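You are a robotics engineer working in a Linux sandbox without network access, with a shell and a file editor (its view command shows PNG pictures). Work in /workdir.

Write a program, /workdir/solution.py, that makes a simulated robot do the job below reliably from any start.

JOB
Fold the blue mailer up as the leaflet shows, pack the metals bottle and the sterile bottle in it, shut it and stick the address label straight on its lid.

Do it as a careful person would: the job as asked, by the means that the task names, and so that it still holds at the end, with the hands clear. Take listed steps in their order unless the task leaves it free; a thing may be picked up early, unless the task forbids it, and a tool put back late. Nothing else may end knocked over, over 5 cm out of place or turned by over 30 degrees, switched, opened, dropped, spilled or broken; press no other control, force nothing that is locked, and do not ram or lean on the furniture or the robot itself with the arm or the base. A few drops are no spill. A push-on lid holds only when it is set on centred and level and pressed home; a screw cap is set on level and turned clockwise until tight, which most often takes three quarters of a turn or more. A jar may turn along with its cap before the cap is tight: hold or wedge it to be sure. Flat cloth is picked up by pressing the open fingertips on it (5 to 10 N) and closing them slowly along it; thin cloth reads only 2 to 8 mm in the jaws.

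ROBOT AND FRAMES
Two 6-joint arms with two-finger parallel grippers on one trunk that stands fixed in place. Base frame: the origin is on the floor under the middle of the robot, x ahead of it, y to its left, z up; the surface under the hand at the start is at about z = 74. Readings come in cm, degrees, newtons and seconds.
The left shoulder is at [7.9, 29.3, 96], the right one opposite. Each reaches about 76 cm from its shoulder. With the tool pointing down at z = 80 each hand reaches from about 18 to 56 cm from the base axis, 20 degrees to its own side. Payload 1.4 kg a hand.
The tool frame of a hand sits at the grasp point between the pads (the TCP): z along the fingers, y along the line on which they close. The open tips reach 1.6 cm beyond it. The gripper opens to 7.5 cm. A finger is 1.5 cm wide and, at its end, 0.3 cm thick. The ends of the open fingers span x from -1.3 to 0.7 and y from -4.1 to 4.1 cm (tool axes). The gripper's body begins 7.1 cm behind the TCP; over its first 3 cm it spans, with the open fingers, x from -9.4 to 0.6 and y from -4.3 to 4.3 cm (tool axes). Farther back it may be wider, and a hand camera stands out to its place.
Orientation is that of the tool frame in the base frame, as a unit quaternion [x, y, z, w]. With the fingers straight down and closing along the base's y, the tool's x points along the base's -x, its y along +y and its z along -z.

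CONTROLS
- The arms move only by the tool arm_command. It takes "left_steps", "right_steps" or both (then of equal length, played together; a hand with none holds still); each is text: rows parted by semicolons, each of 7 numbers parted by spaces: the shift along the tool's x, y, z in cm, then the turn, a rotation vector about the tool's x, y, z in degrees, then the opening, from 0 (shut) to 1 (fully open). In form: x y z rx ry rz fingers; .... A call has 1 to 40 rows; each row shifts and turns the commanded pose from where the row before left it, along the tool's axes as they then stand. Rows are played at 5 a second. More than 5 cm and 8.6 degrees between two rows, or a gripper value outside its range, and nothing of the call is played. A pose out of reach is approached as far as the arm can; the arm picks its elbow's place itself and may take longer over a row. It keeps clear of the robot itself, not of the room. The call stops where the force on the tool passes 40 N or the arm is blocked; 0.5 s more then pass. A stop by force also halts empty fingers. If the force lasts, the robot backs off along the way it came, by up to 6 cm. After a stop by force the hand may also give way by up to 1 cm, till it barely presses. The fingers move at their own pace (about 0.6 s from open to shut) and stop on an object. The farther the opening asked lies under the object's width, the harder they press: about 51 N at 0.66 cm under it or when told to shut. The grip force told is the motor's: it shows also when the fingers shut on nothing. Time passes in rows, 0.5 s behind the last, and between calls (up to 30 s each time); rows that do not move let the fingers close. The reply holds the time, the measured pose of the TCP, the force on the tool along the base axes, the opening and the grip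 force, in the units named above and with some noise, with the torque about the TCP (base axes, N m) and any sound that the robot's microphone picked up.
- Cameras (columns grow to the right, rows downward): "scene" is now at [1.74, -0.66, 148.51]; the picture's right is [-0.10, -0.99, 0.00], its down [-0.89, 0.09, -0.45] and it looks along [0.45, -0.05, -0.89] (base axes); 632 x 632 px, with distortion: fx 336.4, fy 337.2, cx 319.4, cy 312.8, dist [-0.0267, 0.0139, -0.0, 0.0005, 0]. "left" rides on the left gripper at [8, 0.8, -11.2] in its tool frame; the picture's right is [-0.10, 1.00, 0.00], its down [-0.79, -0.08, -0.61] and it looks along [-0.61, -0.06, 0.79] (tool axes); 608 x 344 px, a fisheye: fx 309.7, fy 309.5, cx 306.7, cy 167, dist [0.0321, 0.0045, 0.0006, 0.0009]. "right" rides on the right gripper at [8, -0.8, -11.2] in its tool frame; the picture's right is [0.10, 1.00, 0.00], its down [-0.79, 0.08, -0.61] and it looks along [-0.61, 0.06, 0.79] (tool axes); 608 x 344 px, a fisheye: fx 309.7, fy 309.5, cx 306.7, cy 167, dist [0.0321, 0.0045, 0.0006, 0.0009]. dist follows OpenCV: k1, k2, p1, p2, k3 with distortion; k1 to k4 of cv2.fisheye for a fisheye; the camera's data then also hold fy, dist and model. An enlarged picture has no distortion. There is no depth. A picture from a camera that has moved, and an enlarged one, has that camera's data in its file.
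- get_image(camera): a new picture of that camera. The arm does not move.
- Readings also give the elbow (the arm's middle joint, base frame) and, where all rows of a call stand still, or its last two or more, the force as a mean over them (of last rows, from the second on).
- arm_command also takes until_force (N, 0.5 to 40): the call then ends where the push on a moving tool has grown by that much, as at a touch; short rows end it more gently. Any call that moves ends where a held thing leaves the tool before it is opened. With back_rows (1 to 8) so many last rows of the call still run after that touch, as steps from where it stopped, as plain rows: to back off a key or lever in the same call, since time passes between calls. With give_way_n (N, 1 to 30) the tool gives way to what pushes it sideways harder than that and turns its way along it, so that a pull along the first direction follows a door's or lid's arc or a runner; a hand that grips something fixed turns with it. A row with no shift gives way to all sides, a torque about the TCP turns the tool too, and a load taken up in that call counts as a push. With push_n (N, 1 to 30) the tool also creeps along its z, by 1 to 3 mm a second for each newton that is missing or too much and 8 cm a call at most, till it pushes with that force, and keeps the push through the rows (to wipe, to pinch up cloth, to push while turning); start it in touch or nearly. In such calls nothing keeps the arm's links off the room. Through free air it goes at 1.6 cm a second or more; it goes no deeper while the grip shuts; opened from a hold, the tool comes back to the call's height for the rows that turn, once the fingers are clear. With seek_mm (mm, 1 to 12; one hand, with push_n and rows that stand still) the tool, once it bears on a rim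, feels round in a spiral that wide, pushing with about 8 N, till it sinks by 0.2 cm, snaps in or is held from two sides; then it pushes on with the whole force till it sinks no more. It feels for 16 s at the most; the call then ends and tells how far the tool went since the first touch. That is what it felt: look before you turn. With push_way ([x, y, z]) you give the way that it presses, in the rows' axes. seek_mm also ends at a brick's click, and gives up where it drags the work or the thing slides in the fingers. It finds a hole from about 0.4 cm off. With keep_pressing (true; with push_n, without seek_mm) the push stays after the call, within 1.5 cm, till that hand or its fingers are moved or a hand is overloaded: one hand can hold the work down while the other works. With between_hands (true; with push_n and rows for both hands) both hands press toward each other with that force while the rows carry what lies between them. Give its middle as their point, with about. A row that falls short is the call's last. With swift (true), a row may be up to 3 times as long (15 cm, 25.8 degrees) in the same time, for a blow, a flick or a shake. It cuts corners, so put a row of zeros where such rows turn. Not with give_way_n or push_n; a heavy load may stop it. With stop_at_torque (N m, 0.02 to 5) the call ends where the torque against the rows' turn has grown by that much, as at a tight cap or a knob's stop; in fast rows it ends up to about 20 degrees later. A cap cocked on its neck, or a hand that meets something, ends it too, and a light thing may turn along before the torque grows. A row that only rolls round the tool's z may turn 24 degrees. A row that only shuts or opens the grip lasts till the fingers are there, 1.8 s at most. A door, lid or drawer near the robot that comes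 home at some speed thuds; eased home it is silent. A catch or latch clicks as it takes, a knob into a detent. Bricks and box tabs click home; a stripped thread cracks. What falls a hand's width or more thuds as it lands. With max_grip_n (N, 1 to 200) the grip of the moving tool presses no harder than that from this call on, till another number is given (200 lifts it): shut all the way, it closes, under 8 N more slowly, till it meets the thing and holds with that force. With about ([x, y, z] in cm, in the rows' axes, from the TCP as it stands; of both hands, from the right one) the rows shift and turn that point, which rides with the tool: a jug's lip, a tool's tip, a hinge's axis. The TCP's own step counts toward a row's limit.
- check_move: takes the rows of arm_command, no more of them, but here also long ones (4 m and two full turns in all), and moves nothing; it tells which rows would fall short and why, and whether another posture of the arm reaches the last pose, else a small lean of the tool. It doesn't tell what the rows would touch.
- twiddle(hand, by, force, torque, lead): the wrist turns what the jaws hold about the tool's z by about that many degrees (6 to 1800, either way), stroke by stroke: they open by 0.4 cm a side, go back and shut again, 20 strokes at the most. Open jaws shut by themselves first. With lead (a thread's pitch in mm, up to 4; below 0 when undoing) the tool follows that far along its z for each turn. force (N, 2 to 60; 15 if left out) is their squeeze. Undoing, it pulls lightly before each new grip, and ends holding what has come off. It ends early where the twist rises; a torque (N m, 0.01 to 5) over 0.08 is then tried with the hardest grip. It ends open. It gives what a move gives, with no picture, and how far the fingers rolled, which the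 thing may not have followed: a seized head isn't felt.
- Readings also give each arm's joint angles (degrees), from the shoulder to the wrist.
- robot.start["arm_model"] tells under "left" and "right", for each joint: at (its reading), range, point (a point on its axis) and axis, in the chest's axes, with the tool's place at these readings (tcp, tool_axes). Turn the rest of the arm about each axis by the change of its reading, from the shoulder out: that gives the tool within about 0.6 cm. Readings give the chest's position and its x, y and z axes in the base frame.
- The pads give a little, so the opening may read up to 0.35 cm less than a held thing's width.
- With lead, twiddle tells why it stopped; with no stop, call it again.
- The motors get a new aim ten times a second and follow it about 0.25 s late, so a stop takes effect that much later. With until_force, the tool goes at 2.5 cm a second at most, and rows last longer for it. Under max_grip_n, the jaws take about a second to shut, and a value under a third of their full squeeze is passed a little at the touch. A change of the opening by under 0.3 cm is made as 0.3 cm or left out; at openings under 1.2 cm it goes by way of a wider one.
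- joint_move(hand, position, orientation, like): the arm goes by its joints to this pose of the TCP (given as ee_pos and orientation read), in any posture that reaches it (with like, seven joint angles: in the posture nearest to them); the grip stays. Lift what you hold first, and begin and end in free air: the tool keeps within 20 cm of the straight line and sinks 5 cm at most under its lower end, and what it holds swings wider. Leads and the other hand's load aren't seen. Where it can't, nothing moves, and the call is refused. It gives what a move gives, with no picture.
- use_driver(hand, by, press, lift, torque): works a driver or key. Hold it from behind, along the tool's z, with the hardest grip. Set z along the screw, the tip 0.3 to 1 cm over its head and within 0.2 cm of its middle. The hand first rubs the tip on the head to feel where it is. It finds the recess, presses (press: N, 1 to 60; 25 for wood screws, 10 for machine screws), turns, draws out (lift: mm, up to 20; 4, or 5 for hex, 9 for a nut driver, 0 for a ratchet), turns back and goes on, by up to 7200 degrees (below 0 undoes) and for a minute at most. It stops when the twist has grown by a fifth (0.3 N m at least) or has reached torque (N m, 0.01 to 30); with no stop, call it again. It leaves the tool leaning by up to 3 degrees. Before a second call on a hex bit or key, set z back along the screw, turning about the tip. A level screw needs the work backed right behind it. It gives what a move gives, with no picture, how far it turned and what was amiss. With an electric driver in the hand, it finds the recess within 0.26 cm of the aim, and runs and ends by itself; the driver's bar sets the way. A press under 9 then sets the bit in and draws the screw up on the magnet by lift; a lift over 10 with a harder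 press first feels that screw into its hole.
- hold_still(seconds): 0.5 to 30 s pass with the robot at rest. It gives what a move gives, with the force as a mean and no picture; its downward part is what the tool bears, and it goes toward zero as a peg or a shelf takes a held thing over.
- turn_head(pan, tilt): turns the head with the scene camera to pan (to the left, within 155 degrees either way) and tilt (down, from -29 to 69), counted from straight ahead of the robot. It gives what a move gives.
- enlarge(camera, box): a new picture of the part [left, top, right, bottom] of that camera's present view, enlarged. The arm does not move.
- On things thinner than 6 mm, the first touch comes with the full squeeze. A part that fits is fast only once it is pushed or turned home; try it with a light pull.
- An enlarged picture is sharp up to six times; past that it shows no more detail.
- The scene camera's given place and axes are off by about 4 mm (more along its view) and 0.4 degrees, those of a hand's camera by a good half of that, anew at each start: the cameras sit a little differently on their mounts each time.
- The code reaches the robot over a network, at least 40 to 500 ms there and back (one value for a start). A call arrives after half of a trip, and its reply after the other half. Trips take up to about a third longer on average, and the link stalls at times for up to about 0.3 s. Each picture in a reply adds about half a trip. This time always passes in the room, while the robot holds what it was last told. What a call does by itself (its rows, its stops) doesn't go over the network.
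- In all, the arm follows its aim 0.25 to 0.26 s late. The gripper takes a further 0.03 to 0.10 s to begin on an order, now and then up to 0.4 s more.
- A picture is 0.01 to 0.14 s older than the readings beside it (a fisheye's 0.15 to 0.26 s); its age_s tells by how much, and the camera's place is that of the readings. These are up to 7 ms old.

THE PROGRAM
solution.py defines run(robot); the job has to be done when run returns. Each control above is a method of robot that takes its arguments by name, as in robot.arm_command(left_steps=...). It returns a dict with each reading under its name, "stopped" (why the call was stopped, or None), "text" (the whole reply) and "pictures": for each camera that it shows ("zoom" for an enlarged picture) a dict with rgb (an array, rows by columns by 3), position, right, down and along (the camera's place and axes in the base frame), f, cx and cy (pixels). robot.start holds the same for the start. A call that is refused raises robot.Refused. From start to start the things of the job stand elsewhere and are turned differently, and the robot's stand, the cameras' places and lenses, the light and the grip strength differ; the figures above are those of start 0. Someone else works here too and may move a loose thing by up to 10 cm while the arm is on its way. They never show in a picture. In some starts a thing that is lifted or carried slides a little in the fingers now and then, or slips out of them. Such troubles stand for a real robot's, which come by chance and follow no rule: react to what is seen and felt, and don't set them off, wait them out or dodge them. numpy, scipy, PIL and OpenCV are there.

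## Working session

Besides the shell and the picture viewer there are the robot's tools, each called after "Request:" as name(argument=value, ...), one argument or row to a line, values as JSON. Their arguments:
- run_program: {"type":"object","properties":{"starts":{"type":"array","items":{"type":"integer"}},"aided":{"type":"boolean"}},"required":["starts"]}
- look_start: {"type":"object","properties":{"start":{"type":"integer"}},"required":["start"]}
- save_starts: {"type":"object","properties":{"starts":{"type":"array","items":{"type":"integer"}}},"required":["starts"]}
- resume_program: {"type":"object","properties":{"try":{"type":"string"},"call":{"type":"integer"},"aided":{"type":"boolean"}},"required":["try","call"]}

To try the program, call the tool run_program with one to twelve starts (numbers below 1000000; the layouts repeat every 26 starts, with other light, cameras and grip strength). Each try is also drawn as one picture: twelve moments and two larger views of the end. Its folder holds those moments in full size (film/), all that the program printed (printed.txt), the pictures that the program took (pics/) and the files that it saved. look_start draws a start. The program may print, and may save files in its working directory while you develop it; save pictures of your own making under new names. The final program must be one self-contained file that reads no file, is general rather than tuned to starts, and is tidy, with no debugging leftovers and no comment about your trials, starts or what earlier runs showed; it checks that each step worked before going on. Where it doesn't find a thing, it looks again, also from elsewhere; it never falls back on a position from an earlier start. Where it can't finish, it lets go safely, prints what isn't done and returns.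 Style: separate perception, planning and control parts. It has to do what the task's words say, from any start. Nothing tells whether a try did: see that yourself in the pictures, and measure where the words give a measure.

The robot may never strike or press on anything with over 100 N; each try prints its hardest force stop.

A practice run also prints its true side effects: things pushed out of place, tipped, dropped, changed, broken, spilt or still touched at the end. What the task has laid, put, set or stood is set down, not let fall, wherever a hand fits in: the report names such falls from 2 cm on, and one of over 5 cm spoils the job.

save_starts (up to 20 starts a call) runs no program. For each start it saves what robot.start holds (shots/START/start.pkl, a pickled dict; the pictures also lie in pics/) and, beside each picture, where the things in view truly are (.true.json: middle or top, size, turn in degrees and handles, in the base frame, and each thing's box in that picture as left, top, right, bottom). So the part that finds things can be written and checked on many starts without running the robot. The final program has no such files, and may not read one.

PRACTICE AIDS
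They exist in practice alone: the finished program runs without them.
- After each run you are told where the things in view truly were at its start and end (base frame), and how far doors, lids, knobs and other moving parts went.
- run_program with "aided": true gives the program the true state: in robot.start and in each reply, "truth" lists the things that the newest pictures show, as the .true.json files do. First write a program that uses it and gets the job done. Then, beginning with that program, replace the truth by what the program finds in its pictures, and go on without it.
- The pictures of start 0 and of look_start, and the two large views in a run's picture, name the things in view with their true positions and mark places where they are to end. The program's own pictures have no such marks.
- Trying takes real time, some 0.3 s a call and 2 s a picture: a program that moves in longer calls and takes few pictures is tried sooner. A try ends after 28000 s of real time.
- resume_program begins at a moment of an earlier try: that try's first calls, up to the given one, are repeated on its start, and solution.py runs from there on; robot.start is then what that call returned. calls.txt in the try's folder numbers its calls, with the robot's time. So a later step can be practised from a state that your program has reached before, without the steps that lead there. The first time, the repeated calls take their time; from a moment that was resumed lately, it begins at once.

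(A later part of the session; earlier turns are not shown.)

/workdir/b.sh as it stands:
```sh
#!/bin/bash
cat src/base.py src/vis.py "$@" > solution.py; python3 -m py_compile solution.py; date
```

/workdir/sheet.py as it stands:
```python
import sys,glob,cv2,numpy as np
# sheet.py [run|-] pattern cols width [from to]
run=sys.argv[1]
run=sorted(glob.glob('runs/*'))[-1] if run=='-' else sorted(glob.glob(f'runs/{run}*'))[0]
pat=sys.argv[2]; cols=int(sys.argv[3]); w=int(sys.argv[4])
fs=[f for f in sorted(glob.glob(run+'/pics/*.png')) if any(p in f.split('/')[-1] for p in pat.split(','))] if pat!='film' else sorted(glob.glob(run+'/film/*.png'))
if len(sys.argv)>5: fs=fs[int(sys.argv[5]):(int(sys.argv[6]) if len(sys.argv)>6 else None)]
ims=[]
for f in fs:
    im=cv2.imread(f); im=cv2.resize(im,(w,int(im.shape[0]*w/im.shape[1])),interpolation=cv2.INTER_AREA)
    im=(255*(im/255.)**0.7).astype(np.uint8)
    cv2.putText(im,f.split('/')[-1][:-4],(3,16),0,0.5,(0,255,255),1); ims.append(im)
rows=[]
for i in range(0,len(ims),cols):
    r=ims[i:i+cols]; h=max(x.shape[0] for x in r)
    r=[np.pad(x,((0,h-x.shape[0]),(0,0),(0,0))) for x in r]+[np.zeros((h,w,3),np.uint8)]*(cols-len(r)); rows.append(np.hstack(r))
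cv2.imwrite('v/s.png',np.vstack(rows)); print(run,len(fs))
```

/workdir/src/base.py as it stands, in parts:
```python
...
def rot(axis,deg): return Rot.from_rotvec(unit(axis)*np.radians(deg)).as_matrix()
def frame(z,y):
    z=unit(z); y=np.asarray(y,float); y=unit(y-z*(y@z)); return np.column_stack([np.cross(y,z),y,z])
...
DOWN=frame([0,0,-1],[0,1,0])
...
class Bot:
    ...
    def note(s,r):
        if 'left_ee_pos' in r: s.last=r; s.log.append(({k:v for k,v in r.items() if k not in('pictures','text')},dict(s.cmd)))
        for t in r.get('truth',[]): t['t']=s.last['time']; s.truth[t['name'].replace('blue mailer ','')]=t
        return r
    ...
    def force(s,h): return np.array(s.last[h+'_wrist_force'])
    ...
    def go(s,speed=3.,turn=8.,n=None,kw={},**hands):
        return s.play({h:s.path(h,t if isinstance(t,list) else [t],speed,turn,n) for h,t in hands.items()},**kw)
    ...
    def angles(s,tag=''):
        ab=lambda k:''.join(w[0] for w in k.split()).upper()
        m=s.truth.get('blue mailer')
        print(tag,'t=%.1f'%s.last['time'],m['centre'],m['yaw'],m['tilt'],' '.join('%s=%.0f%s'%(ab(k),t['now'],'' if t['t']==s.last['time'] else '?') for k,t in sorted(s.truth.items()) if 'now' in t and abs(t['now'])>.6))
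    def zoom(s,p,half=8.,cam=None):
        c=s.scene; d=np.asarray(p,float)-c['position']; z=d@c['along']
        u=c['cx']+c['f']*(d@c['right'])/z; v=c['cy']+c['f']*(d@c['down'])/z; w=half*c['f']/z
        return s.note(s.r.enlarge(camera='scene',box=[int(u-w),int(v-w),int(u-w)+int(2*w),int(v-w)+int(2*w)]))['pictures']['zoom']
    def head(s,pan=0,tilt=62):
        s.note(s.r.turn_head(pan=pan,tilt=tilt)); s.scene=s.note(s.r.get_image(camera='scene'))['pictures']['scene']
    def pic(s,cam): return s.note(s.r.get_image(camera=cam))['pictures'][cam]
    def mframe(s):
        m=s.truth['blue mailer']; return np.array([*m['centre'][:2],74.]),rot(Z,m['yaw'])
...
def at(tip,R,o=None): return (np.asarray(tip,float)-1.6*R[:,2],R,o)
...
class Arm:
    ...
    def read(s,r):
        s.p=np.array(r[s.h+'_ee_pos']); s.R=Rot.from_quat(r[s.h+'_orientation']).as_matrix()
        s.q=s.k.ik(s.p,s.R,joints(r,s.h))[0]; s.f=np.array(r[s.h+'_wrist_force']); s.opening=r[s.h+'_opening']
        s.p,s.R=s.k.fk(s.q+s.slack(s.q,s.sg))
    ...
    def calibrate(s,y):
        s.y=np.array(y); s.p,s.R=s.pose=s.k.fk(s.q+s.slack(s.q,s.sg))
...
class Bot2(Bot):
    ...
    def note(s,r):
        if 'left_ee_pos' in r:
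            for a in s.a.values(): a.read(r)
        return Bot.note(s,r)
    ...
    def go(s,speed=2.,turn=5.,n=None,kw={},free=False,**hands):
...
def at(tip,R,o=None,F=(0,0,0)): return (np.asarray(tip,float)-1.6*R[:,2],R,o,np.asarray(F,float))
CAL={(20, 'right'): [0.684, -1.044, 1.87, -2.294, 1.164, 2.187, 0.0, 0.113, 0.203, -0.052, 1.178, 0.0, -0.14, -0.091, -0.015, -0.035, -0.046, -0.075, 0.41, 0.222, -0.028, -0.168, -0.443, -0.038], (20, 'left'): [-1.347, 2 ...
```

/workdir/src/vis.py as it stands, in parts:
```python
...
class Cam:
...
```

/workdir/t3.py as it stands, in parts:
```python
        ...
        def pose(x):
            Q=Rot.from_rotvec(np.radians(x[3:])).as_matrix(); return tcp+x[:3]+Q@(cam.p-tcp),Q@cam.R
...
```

Request:
run_program(
  starts=[20],
  aided=true,
)

```text
start 20: the program ran to its end; ended at 129 s after 63 calls; force stops 0; side effects: none; picture: runs/021_start20/film.png
truly, at the start (base frame, cm): blue mailer middle [37.1, 5.7, 74.1], turned -92.0 degrees; metals bottle middle [34.9, 36.2, 75.7], turned 122.0 degrees; blue mailer inside top [37.5, 5.6, 74.2], turned -92.0 degrees; sterile bottle middle [55.1, 32.0, 75.7], turned -4.0 degrees; address label middle [40.3, -43.4, 81.5], turned -75.0 degrees; blue mailer left inner wall middle [37.8, 23.2, 74.1], turned to 0.0 degrees (shut 90.0, open 0.0); blue mailer left wall top middle [37.7, 20.5, 74.1], turned to 0.0 degrees (shut 90.0, open 0.0); blue mailer right front ear middle [29.1, -5.7, 74.1], turned to -0.0 degrees (shut 90.0, open 0.0); blue mailer left front ear middle [29.9, 17.6, 74.1], turned to -0.0 degrees (shut 90.0, open 0.0); blue mailer left outer wall middle [37.6, 17.8, 74.1], turned to 0.0 degrees (shut 90.0, open 0.0); blue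 mailer right outer wall middle [36.7, -6.4, 74.1], turned to 0.0 degrees (shut 90.0, open 0.0); blue mailer right wall top middle [36.6, -9.2, 74.1], turned to 0.0 degrees (shut 90.0, open 0.0); blue mailer right inner wall middle [36.5, -11.8, 74.1], turned to 0.0 degrees (shut 90.0, open 0.0); blue mailer left back ear middle [45.2, 17.0, 74.1], turned to 0.0 degrees (shut 90.0, open 0.0); blue mailer front wall middle [29.4, 5.9, 74.1], turned to 0.0 degrees (shut 90.0, open 0.0); blue mailer right back ear middle [44.3, -6.2, 74.1], turned to 0.0 degrees (shut 90.0, open 0.0)
truly, at the end (base frame, cm): blue mailer middle [35.5, 5.5, 74.1], turned -92.0 degrees; metals bottle middle [34.9, 36.2, 75.7], turned 122.0 degrees; blue mailer inside top [35.9, 5.5, 74.2], turned -92.0 degrees; sterile bottle middle [55.1, 32.0, 75.7], turned -4.0 degrees; address label middle [40.3, -43.4, 81.5], turned -75.0 degrees; blue mailer front wall middle [27.8, 5.8, 74.1], turned to 0.0 degrees (shut 90.0, open 0.0); blue mailer right front ear middle [27.4, -5.8, 74.1], turned to 0.1 degrees (shut 90.0, open 0.0); blue mailer right outer wall middle [35.0, -6.6, 74.1], turned to 0.5 degrees (shut 90.0, open 0.0); blue mailer left front ear middle [28.4, 17.5, 74.1], turned to 0.4 degrees (shut 90.0, open 0.0); blue mailer right wall top middle [34.9, -9.3, 74.1], turned to 0.0 degrees (shut 90.0, open 0.0); blue mailer back wall middle [43.3, 5.2, 74.1], turned to -0.0 degrees (shut 90.0, open 0.0); blue mailer left outer wall middle [36.0, 17.6, 74.1], turned to 0.1 degrees (shut 90.0, open 0.0); blue mailer right inner wall middle [34.8, -12.0, 74.2], turned to 0.0 degrees (shut 90.0, open 0.0); blue mailer right back ear middle [42.7, -6.4, 74.1], turned to 0.2 degrees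 (shut 90.0, open 0.0); blue mailer left wall top middle [36.1, 20.3, 74.1], turned to -0.1 degrees (shut 90.0, open 0.0); blue mailer left back ear middle [43.7, 16.8, 74.1], turned to 0.0 degrees (shut 90.0, open 0.0)
truly, parts that move: blue mailer left inner wall turns from 90 (shut) to 0 (open) degrees: 0 at the start, 0 to 0 on the way, 0 at the end; blue mailer left wall top turns from 90 (shut) to 0 (open) degrees: 0 at the start, -0.1 to 0 on the way, -0.1 at the end; blue mailer right front ear turns from 90 (shut) to 0 (open) degrees: -0 at the start, -0 to 0.1 on the way, 0.1 at the end; blue mailer left front ear turns from 90 (shut) to 0 (open) degrees: -0 at the start, -0 to 0.4 on the way, 0.4 at the end; blue mailer left outer wall turns from 90 (shut) to 0 (open) degrees: 0 at the start, 0 to 0.2 on the way, 0.1 at the end; blue mailer right outer wall turns from 90 (shut) to 0 (open) degrees: 0 at the start, 0 to 0.6 on the way, 0.5 at the end; blue mailer right wall top turns from 90 (shut) to 0 (open) degrees: 0 at the start, 0 to 0 on the way, 0 at the end; blue mailer right inner wall turns from 90 (shut) to 0 (open) degrees: 0 at the start, 0 to 0 on the way, 0 at the end
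N8 t-3.0 [ 2.85 -7.92  0.38] op5.86 g2.5 | [0.1] op5.79 g0.2 | [0.1] op5.77 g0.1 | [0.1] op5.41 g0.0 [0.5]
 t=32.3 [37.0, 5.6, 74.1] -92.0 0 
N8 t-1.5 [ 3.09 -8.    0.3 ] op5.88 g0.9 | [0.1] op5.82 g0.0 | [0.1] op5.47 g0.0 | [0.1] op5.45 g0.1 [0.1]
 t=56.2 [36.8, 5.6, 74.1] -92.0 0 
N14 t-3.0 [ 2.98 -8.09  0.29] op5.89 g4.1 | [0.1] op5.77 g0.1 | [0.1] op5.76 g0.0 | [0.1] op5.37 g0.1 [0.6]
 t=80.3 [36.6, 5.6, 74.1] -92.0 0 
N5 t-3.0 [ 2.89 -7.92  0.15] op5.99 g9.3 | [0.5] op5.79 g0.1 | [0.5] op5.79 g0.1 | [0.5] op5.43 g0.1 [0.5]
 t=103.9 [35.8, 5.5, 74.1] -92.0 0 
N14 t-5.0 [ 3.05 -8.17 -0.02] op6.03 g14.5 | [0.6] op5.58 g0.1 | [0.6] op5.21 g0.1 | [0.6] op4.81 g0.1 [0.6]
 t=128.5 [35.5, 5.5, 74.1] -92.0 0
```

```bash
cd /workdir && python3 - <<'E'
import cv2,glob,numpy as np
fs=sorted(glob.glob('runs/021_start20/pics/*zoom.png'))
ims=[(255*(cv2.imread(fs[i])/255.)**.7).astype('uint8') for i in (0,1,9,12)]
print(ims[0].shape)
cv2.imwrite('v/s.png',np.vstack([np.hstack(ims[:2]),np.hstack(ims[2:])]))
E
```

```text
(608, 608, 3)
```

View /workdir/v/s.png

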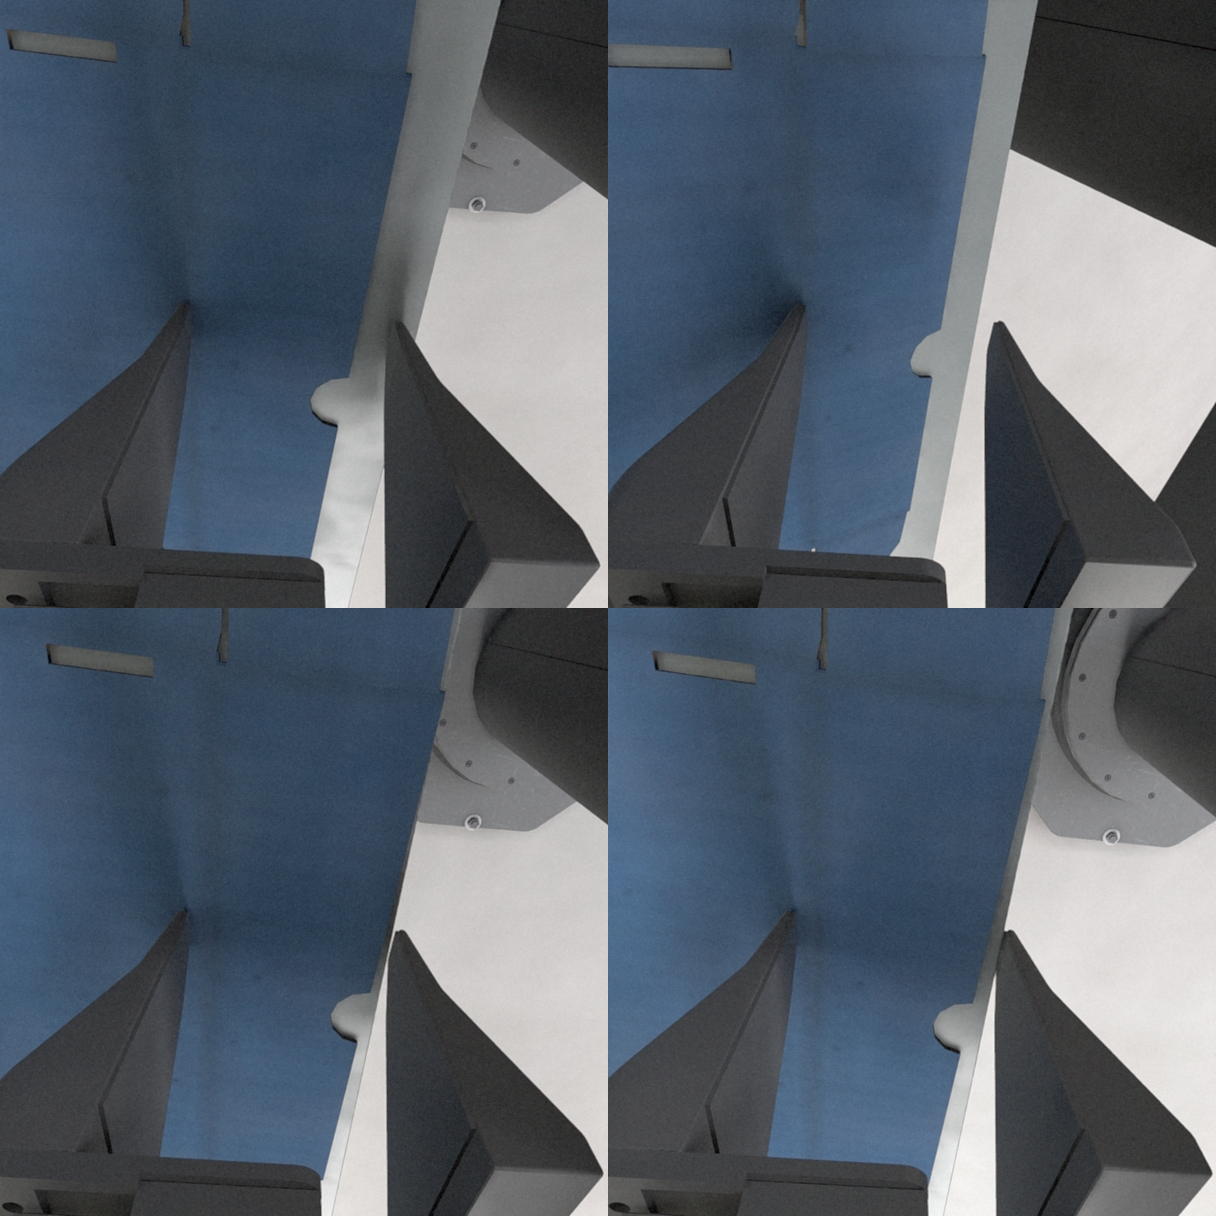

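```bash
cd /workdir && cat > exp/e12.py <<'E'
def run(robot):
    b=Bot2(robot); b.head(0,62)
    for h in b.a: b.a[h].calibrate(CAL[20,h])
    b.go(left=at([25,40,98],DOWN,0),right=at([35,-5,88],DOWN,1),free=True)
    def A(*ks): return [b.truth.get(k,{}).get('now') for k in ks]
    for N,t1,sq,u0 in [(8,-1.5,.3,2.2),(8,0,.3,2.2),(14,-1.5,.3,2.2),(14,0,.6,2.2),(5,0,.3,2.2)]:
        c,M=b.mframe(); W=lambda u,v,w:c+M@np.array([u,v,w]); U,V=M[:,0],M[:,1]; L=lambda p:M.T@(p-c)
        def T(vi,psi,op,w=.17,F=0,fv=0):
            R=rot(U,-psi)@frame(-Z,-V); return at(W(u0,vi,w)+R[:,1]*op/2,R,op/7.5,-F*Z+fv*V)
        op=6.6
        b.go(right=T(-11.2+op,-5,op,4),free=True); b.go(right=T(-11.2+op,-5,op,1.5),free=True)
        b.go(right=[T(-11.2+op,-5,op,.57),T(-11.2+op,-5,op,.57,2.5)],speed=.3)
        vi=-9.6+op
        b.go(right=[T(-11.2+op,-5,op,.57,2.5,2),T(vi,-5,op,.57,2.5,2)],speed=.25); s='N%d t%.1f %s'%(N,t1,L(b.a['right'].tip))
        b.go(right=T(vi,t1,op,F=N),n=6)
        b.go(right=T(vi,t1,op-sq,F=N),n=3); b.note(robot.enlarge(camera='right',box=[220,70,400,200]))
        s+=' op%.2f g%.1f'%(b.a['right'].opening,b.last['right_finger_force'])
        for psi,k in((5,.3),(13,.3),(24,.6)):
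            b.go(right=T(vi,psi,op-sq-k,F=N),n=10); s+=' | %s op%.2f g%.1f'%(A('front wall'),b.a['right'].opening,b.last['right_finger_force'])
            if psi==5: b.note(robot.enlarge(camera='right',box=[220,70,400,200]))
        b.note(robot.enlarge(camera='right',box=[220,70,400,200]))
        b.go(right=[T(vi,20,7.4,F=2),T(vi,10,7.4,4)]); print(s,A('front wall'))
        b.go(right=[T(-7.5,0,0,4),T(-7.5,0,0,.17),T(-7.5,0,0,.17,5),T(-7.5,0,0,3)],speed=1); b.pic('right'); b.angles()
E
./b.sh exp/e12.py
```

```text
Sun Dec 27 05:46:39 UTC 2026
```

Request:
run_program(
  starts=[20],
  aided=true,
)

```text
start 20: the program ran to its end; ended at 149 s after 78 calls; force stops 0; side effects: none; picture: runs/022_start20/film.png
truly, at the start (base frame, cm): blue mailer middle [37.1, 5.7, 74.1], turned -92.0 degrees; metals bottle middle [34.9, 36.2, 75.7], turned 122.0 degrees; blue mailer inside top [37.5, 5.6, 74.2], turned -92.0 degrees; sterile bottle middle [55.1, 32.0, 75.7], turned -4.0 degrees; address label middle [40.3, -43.4, 81.5], turned -75.0 degrees; blue mailer left inner wall middle [37.8, 23.2, 74.1], turned to 0.0 degrees (shut 90.0, open 0.0); blue mailer left wall top middle [37.7, 20.5, 74.1], turned to 0.0 degrees (shut 90.0, open 0.0); blue mailer right front ear middle [29.1, -5.7, 74.1], turned to -0.0 degrees (shut 90.0, open 0.0); blue mailer left front ear middle [29.9, 17.6, 74.1], turned to -0.0 degrees (shut 90.0, open 0.0); blue mailer left outer wall middle [37.6, 17.8, 74.1], turned to 0.0 degrees (shut 90.0, open 0.0); blue mailer right outer wall middle [36.7, -6.4, 74.1], turned to 0.0 degrees (shut 90.0, open 0.0); blue mailer right wall top middle [36.6, -9.2, 74.1], turned to 0.0 degrees (shut 90.0,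 open 0.0); blue mailer right inner wall middle [36.5, -11.8, 74.1], turned to 0.0 degrees (shut 90.0, open 0.0); blue mailer left back ear middle [45.2, 17.0, 74.1], turned to 0.0 degrees (shut 90.0, open 0.0); blue mailer front wall middle [29.4, 5.9, 74.1], turned to 0.0 degrees (shut 90.0, open 0.0); blue mailer right back ear middle [44.3, -6.2, 74.1], turned to 0.0 degrees (shut 90.0, open 0.0)
truly, at the end (base frame, cm): blue mailer middle [38.3, 5.0, 74.1], turned -91.0 degrees; metals bottle middle [34.9, 36.2, 75.7], turned 122.0 degrees; blue mailer inside top [38.7, 5.0, 74.2], turned -91.0 degrees; sterile bottle middle [55.1, 32.0, 75.7], turned -4.0 degrees; address label middle [40.3, -43.4, 81.5], turned -75.0 degrees; blue mailer front wall middle [30.5, 5.1, 74.3], turned to 5.7 degrees (shut 90.0, open 0.0); blue mailer right front ear middle [30.4, -6.5, 74.3], turned to 0.0 degrees (shut 90.0, open 0.0); blue mailer left front ear middle [30.8, 16.7, 74.3], turned to 0.2 degrees (shut 90.0, open 0.0); blue mailer right outer wall middle [38.0, -7.1, 74.1], turned to 0.1 degrees (shut 90.0, open 0.0); blue mailer right wall top middle [38.0, -9.8, 74.1], turned to 0.0 degrees (shut 90.0, open 0.0); blue mailer left outer wall middle [38.5, 17.1, 74.1], turned to 0.1 degrees (shut 90.0, open 0.0); blue mailer back wall middle [46.1, 4.8, 74.1], turned to -0.3 degrees (shut 90.0, open 0.0); blue mailer right inner wall middle [37.9, -12.5, 74.1], turned to -0.0 degrees (shut 90.0, open 0.0); blue mailer left wall top middle [38.5, 19.8, 74.1], turned to -0.0 degrees (shut 90.0, open 0.0); blue mailer right back ear middle [45.7, -6.8, 74.1], turned to 0.0 degrees (shut 90.0, open 0.0); blue mailer left back ear middle [46.1, 16.5, 74.1], turned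 to 0.0 degrees (shut 90.0, open 0.0)
truly, parts that move: blue mailer left inner wall turns from 90 (shut) to 0 (open) degrees: 0 at the start, 0 to 0 on the way, 0 at the end; blue mailer left wall top turns from 90 (shut) to 0 (open) degrees: 0 at the start, 0 to 0 on the way, -0 at the end; blue mailer right front ear turns from 90 (shut) to 0 (open) degrees: -0 at the start, -0 to -0 on the way, 0 at the end; blue mailer left front ear turns from 90 (shut) to 0 (open) degrees: -0 at the start, -0 to 0.2 on the way, 0.2 at the end; blue mailer left outer wall turns from 90 (shut) to 0 (open) degrees: 0 at the start, 0 to 0.1 on the way, 0.1 at the end; blue mailer right outer wall turns from 90 (shut) to 0 (open) degrees: 0 at the start, 0 to 0.3 on the way, 0.1 at the end; blue mailer right wall top turns from 90 (shut) to 0 (open) degrees: 0 at the start, 0 to 0 on the way, 0 at the end; blue mailer right inner wall turns from 90 (shut) to 0 (open) degrees: 0 at the start, 0 to 0 on the way, -0 at the end
N8 t-1.5 [ 2.41 -6.92  0.42] op6.31 g0.8 | [0.8] op5.95 g0.0 | [0.8] op5.95 g0.0 | [0.8] op5.60 g0.0 [0.8]
 t=36.2 [37.2, 5.7, 74.1] -92.0 0 
N8 t0.0 [ 2.16 -7.06  0.4 ] op6.24 g0.0 | [0.1] op5.92 g0.1 | [0.1] op5.92 g0.0 | [0.1] op5.55 g0.1 [0.5]
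 t=65.0 [37.4, 5.6, 74.1] -92.0 0 
N14 t-1.5 [ 2.37 -6.36  0.52] op6.38 g2.8 | [6.6] op6.24 g8.0 | [17.0] op6.17 g5.3 | [1.3] op5.80 g0.1 [1.3]
 t=92.9 [37.9, 5.6, 74.1] -92.0 0 FW=1
N14 t0.0 [ 2.31 -6.78  0.47] op6.19 g10.0 | [8.5] op5.94 g9.1 | [18.5] op5.88 g5.7 | [6.5] op5.30 g0.0 [6.5]
 t=120.6 [38.3, 5.5, 74.1] -92.0 0 FW=6
N5 t0.0 [ 2.23 -6.94  0.47] op6.28 g0.1 | [9.3] op6.01 g0.8 | [8.7] op5.95 g0.0 | [8.7] op5.62 g0.1 [8.6]
 t=147.9 [38.3, 5.0, 74.1] -91.0 0 FW=6
```

```bash
cd /workdir && python3 sheet.py - zoom 6 260 0 12
```

```text
runs/022_start20 12
```

View /workdir/v/s.png

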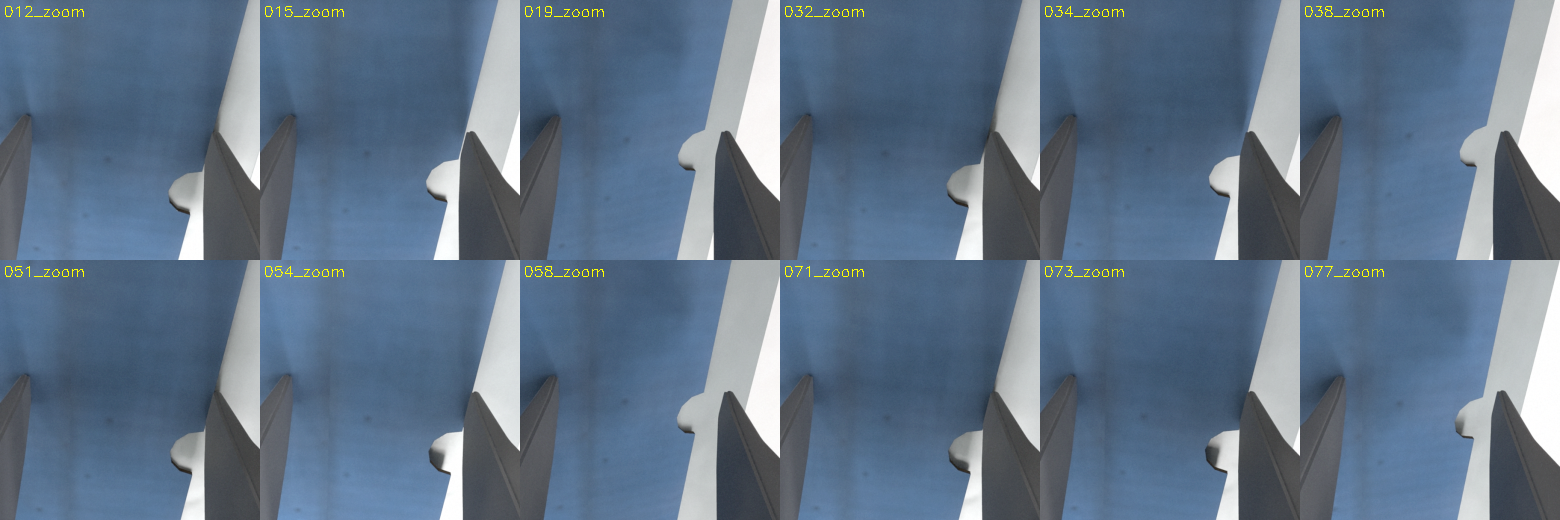

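```bash
cd /workdir && cat > exp/e13.py <<'E'
def run(robot):
    b=Bot2(robot); b.head(0,62)
    for h in b.a: b.a[h].calibrate(CAL[20,h])
    b.go(left=at([35,25,90],DOWN,0),right=at([35,-12,88],DOWN,1),free=True)
    def A(*ks): return [b.truth.get(k,{}).get('now') for k in ks]
    S=('right outer wall','right wall top','right inner wall'); a=b.a['right']
    for N,g in [(16,7),(16,10),(20,7)]:
        b.pic('right'); c,M=b.mframe(); W=lambda u,v,w:c+M@np.array([u,v,w]); U,V=M[:,0],M[:,1]; L=lambda p:M.T@(p-c)
        def T(ui,psi,op,w=.17,F=0,fu=0,o=None):
            R=rot(V,-psi)@frame(-Z,-U); return at(W(ui,0,w)-R[:,1]*op/2,R,op/7.5 if o is None else o,-F*Z-fu*U)
        op=7.0; ui=19.2-op
        b.go(right=T(21-op,-5,op,4),free=True,kw=dict(max_grip_n=200)); b.go(right=T(21-op,-5,op,1.5),free=True)
        b.go(right=[T(21-op,-5,op,.6),T(21-op,-5,op,.6,2.5)],speed=.3)
        b.go(right=[T(21-op,-5,op,.6,2.5,2),T(ui,-5,op,.6,2.5,2)],speed=.25); s='N%d g%.1f %s'%(N,g,L(a.tip))
        b.go(right=T(ui,-2,op,F=N),n=6); a.op=0
        b.go(right=T(ui,-2,op,F=N,o=0),n=6,kw=dict(max_grip_n=g)); b.note(robot.enlarge(camera='right',box=[200,60,420,200]))
        s+=' op%.2f g%.1f'%(a.opening,b.last['right_finger_force'])
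        for psi,k in((4,0),(12,0),(22,.2),(32,.4)):
            b.go(right=T(ui,psi,op-k,F=N,o=0),n=8); s+=' | %s op%.2f g%.1f'%(A(*S),a.opening,b.last['right_finger_force'])
            if a.opening<3: break
        b.note(robot.enlarge(camera='right',box=[200,60,420,200])); a.op=1
        b.go(right=[T(ui,psi,op,F=2,o=1),T(ui,10,7.4,6)]); print(s,A(*S))
        if A(*S)[2]>10: break
    b.pic('right'); c,M=b.mframe();U,V=M[:,0],M[:,1]
    RL=frame(-Z+0.7*U,-U)
    b.go(left=at(W(-6,0,4),RL,0),right=at(W(23,0,6),rot(V,45)@frame(-Z,-U),0),free=True,kw=dict(max_grip_n=200))
    b.go(left=[at(W(-6,0,.1),RL,0),at(W(-6,0,.1),RL,0,-15*Z)],right=at(W(22,0,.5),rot(V,50)@frame(-Z,-U),0),speed=.5)
    b.go(right=at(W(18.5,0,.3),rot(V,50)@frame(-Z,-U),0),speed=.4); b.zoom(W(5,0,0),25); print(A(*S))
    def P(a,r,th):
        a=np.radians(a); return at(W(9.58+r*np.cos(a)+.3*np.sin(a),0,r*np.sin(a)-.3*np.cos(a)),rot(V,th)@frame(-Z,-U),0)
    b.go(right=[P(15,8,55),P(25,6,60),P(35,4.3,60)],speed=.5); last=35
    for top in (90,120,150,175):
        b.go(right=[P(a,4.3,max(10,min(60,120-a))) for a in range(last,top+1,5)],speed=.6); s='%d held %s F%s %s'%(top,A(*S),b.force('right'),a.p-a.pose[0])
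        last=int(.65*(top-18)/5)*5-25
        b.go(right=[P(a,4.3,max(10,min(60,120-a))) for a in range(top,last-1,-5)],speed=1); print(s,'free',A(*S),b.force('right'))
    b.note(robot.hold_still(seconds=30)); print(A(*S)); b.zoom(W(5,0,0),18)
    b.go(right=[P(50,14,20),P(90,14,0),P(150,14,0),P(150,4.3,-10)]); last=150
    for low in (75,60,30):
        b.go(right=[P(a+8,4.3,-10 if a>60 else 10) for a in range(last,low-1,-5)],speed=.6); s='%d held %s'%(low,A(*S))
        b.go(right=[P(a+8,4.3,-10 if a>60 else 10) for a in range(low,126,5)],speed=1); last=125; print(s,'free',A(*S))
    b.angles()
E
./b.sh exp/e13.py
```

```text
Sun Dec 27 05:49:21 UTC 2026
```

Request:
run_program(
  starts=[20],
  aided=true,
)

```text
start 20: the program ran to its end; ended at 179 s after 54 calls; force stops 0; side effects: kit mailer is still touched; picture: runs/023_start20/film.png
truly, at the start (base frame, cm): blue mailer middle [37.1, 5.7, 74.1], turned -92.0 degrees; metals bottle middle [34.9, 36.2, 75.7], turned 122.0 degrees; blue mailer inside top [37.5, 5.6, 74.2], turned -92.0 degrees; sterile bottle middle [55.1, 32.0, 75.7], turned -4.0 degrees; address label middle [40.3, -43.4, 81.5], turned -75.0 degrees; blue mailer left inner wall middle [37.8, 23.2, 74.1], turned to 0.0 degrees (shut 90.0, open 0.0); blue mailer left wall top middle [37.7, 20.5, 74.1], turned to 0.0 degrees (shut 90.0, open 0.0); blue mailer right front ear middle [29.1, -5.7, 74.1], turned to -0.0 degrees (shut 90.0, open 0.0); blue mailer left front ear middle [29.9, 17.6, 74.1], turned to -0.0 degrees (shut 90.0, open 0.0); blue mailer left outer wall middle [37.6, 17.8, 74.1], turned to 0.0 degrees (shut 90.0, open 0.0); blue mailer right outer wall middle [36.7, -6.4, 74.1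], turned to 0.0 degrees (shut 90.0, open 0.0); blue mailer right wall top middle [36.6, -9.2, 74.1], turned to 0.0 degrees (shut 90.0, open 0.0); blue mailer right inner wall middle [36.5, -11.8, 74.1], turned to 0.0 degrees (shut 90.0, open 0.0); blue mailer left back ear middle [45.2, 17.0, 74.1], turned to 0.0 degrees (shut 90.0, open 0.0); blue mailer front wall middle [29.4, 5.9, 74.1], turned to 0.0 degrees (shut 90.0, open 0.0); blue mailer right back ear middle [44.3, -6.2, 74.1], turned to 0.0 degrees (shut 90.0, open 0.0)
truly, at the end (base frame, cm): blue mailer middle [37.6, 7.7, 74.1], turned -93.0 degrees; metals bottle middle [34.9, 36.2, 75.7], turned 122.0 degrees; blue mailer inside top [38.0, 7.7, 74.2], turned -93.0 degrees; sterile bottle middle [55.1, 32.0, 75.7], turned -4.0 degrees; address label middle [40.3, -43.4, 81.5], turned -75.0 degrees; blue mailer right outer wall middle [37.0, -3.3, 76.2], turned to 56.3 degrees (shut 90.0, open 0.0); blue mailer left outer wall middle [38.4, 19.8, 74.1], turned to 0.0 degrees (shut 90.0, open 0.0); blue mailer right wall top middle [36.9, -4.8, 78.5], turned to -0.4 degrees (shut 90.0, open 0.0); blue mailer right inner wall middle [36.8, -5.8, 81.0], turned to 13.6 degrees (shut 90.0, open 0.0); blue mailer left wall top middle [38.6, 22.5, 74.1], turned to -0.0 degrees (shut 90.0, open 0.0); blue mailer left front ear middle [30.7, 19.8, 74.1], turned to 0.0 degrees (shut 90.0, open 0.0); blue mailer left back ear middle [46.0, 18.8, 74.1], turned to 0.1 degrees (shut 90.0, open 0.0); blue mailer right front ear middle [29.3, -3.4, 74.1], turned to 0.2 degrees (shut 90.0, open 0.0); blue mailer front wall middle [29.9, 8.2, 74.1], turned to 0.1 degrees (shut 90.0, open 0.0); blue mailer back wall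 middle [45.4, 7.2, 74.1], turned to 0.0 degrees (shut 90.0, open 0.0); blue mailer right back ear middle [44.6, -4.4, 74.1], turned to 0.2 degrees (shut 90.0, open 0.0)
truly, parts that move: blue mailer left inner wall turns from 90 (shut) to 0 (open) degrees: 0 at the start, 0 to 0 on the way, 0 at the end; blue mailer left wall top turns from 90 (shut) to 0 (open) degrees: 0 at the start, 0 to 0 on the way, -0 at the end; blue mailer right front ear turns from 90 (shut) to 0 (open) degrees: -0 at the start, -0 to 0.3 on the way, 0.2 at the end; blue mailer left front ear turns from 90 (shut) to 0 (open) degrees: -0 at the start, -0 to 0.1 on the way, 0 at the end; blue mailer left outer wall turns from 90 (shut) to 0 (open) degrees: 0 at the start, 0 to 0 on the way, 0 at the end; blue mailer right outer wall turns from 90 (shut) to 0 (open) degrees: 0 at the start, -0.2 to 171.1 on the way, 56.3 at the end; blue mailer right wall top turns from 90 (shut) to 0 (open) degrees: 0 at the start, -0.4 to 11.1 on the way, -0.4 at the end; blue mailer right inner wall turns from 90 (shut) to 0 (open) degrees: 0 at the start, -0.2 to 37.8 on the way, 13.6 at the end
N16 g7.0 [16.61 -0.13  0.33] op6.40 g7.7 | [-0.1, 4.1, 4.0] op6.37 g6.0 | [-0.1, 8.9, 10.5] op6.08 g7.3 | [-0.1, 1.0, 2.2] op4.36 g0.0 | [-0.1, 1.0, 2.2] op0.00 g22.2 [-0.0, 1.2, 2.2]
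N16 g10.0 [16.58 -0.36  0.38] op6.67 g8.8 | [-0.1, 3.2, 7.1] op6.63 g6.8 | [-0.1, 7.4, 13.4] op6.06 g8.1 | [-0.2, 11.1, 19.2] op5.23 g5.9 | [-0.1, 1.1, 37.5] op4.49 g12.2 [-0.0, 0.0, 14.1]
[0.0, 0.0, 14.1]
90 held [84.9, 1.1, 16.0] F[-4.3 -3.   0.4] [ 0.06 -0.18 -0.21] free [43.0, 1.0, 15.9] [-2.5  0.3  2.9]
120 held [115.5, 1.0, 15.9] F[-4.6 -3.6  1. ] [ 0.21 -0.28  0.02] free [59.4, 1.0, 15.8] [0.3 0.9 2.1]
150 held [146.2, 0.9, 15.8] F[-4.9 -4.2  1.8] [ 0.03 -0.36  0.03] free [76.1, 0.9, 15.8] [1.9 0.3 1.3]
175 held [171.1, 0.8, 15.5] F[-3.4 -3.8  1.6] [ 0.15 -0.2   0.23] free [92.2, 0.1, 14.4] [0.9 0.4 2.1]
[92.2, 0.1, 14.4]
UNREACH right [37.76  8.46 83.7 ] 2.06 [46. 74. 19. 88. 89. 48.]
75 held [71.6, 0.3, 14.7] free [71.4, 0.3, 14.7]
60 held [54.4, -0.3, 13.7] free [70.3, -0.4, 13.5]
30 held [29.2, -0.4, 13.5] free [56.3, -0.4, 13.6]
 t=179.3 [37.6, 7.7, 74.1] -93.0 0 RIW=14 ROW=56
```

```bash
cd /workdir && python3 -c "
import cv2
im=cv2.imread('runs/023_start20/film.png'); print(im.shape); h=im.shape[0]; cv2.imwrite('v/s.png',im[int(h*.55):])"; python3 - <<'E'
exec(open('/workdir/src/base.py').read()); exec(open('/workdir/src/vis.py').read())
st=pickle.load(open('/workdir/shots/0/start.pkl','rb')); cam=Cam(st['pictures']['scene'])
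for px in [(62,408),(570,368),(34,590),(590,525),(125,487),(490,440)]:
    d=cam.R@np.r_[(np.array(px)-cam.c)/cam.f,1]; print(px,[(cam.p+d*(z-cam.p[2])/d[2])[:2] for z in (80,85,90)])
E
```

```text
(1000, 1280, 3)
(62, 408) [array([20.58, 49.09]), array([19.2 , 45.46]), array([17.83, 41.83])]
(570, 368) [array([ 18.07, -55.5 ]), array([ 16.88, -51.5 ]), array([ 15.69, -47.5 ])]
(34, 590) [array([-8.58, 46.59]), array([-7.82, 43.14]), array([-7.07, 39.69])]
(590, 525) [array([ -9.29, -46.57]), array([ -8.48, -43.22]), array([ -7.68, -39.87])]
(125, 487) [array([ 4.96, 34.35]), array([ 4.72, 31.8 ]), array([ 4.49, 29.24])]
(490, 440) [array([  5.93, -33.97]), array([  5.62, -31.53]), array([  5.32, -29.1 ])]
```

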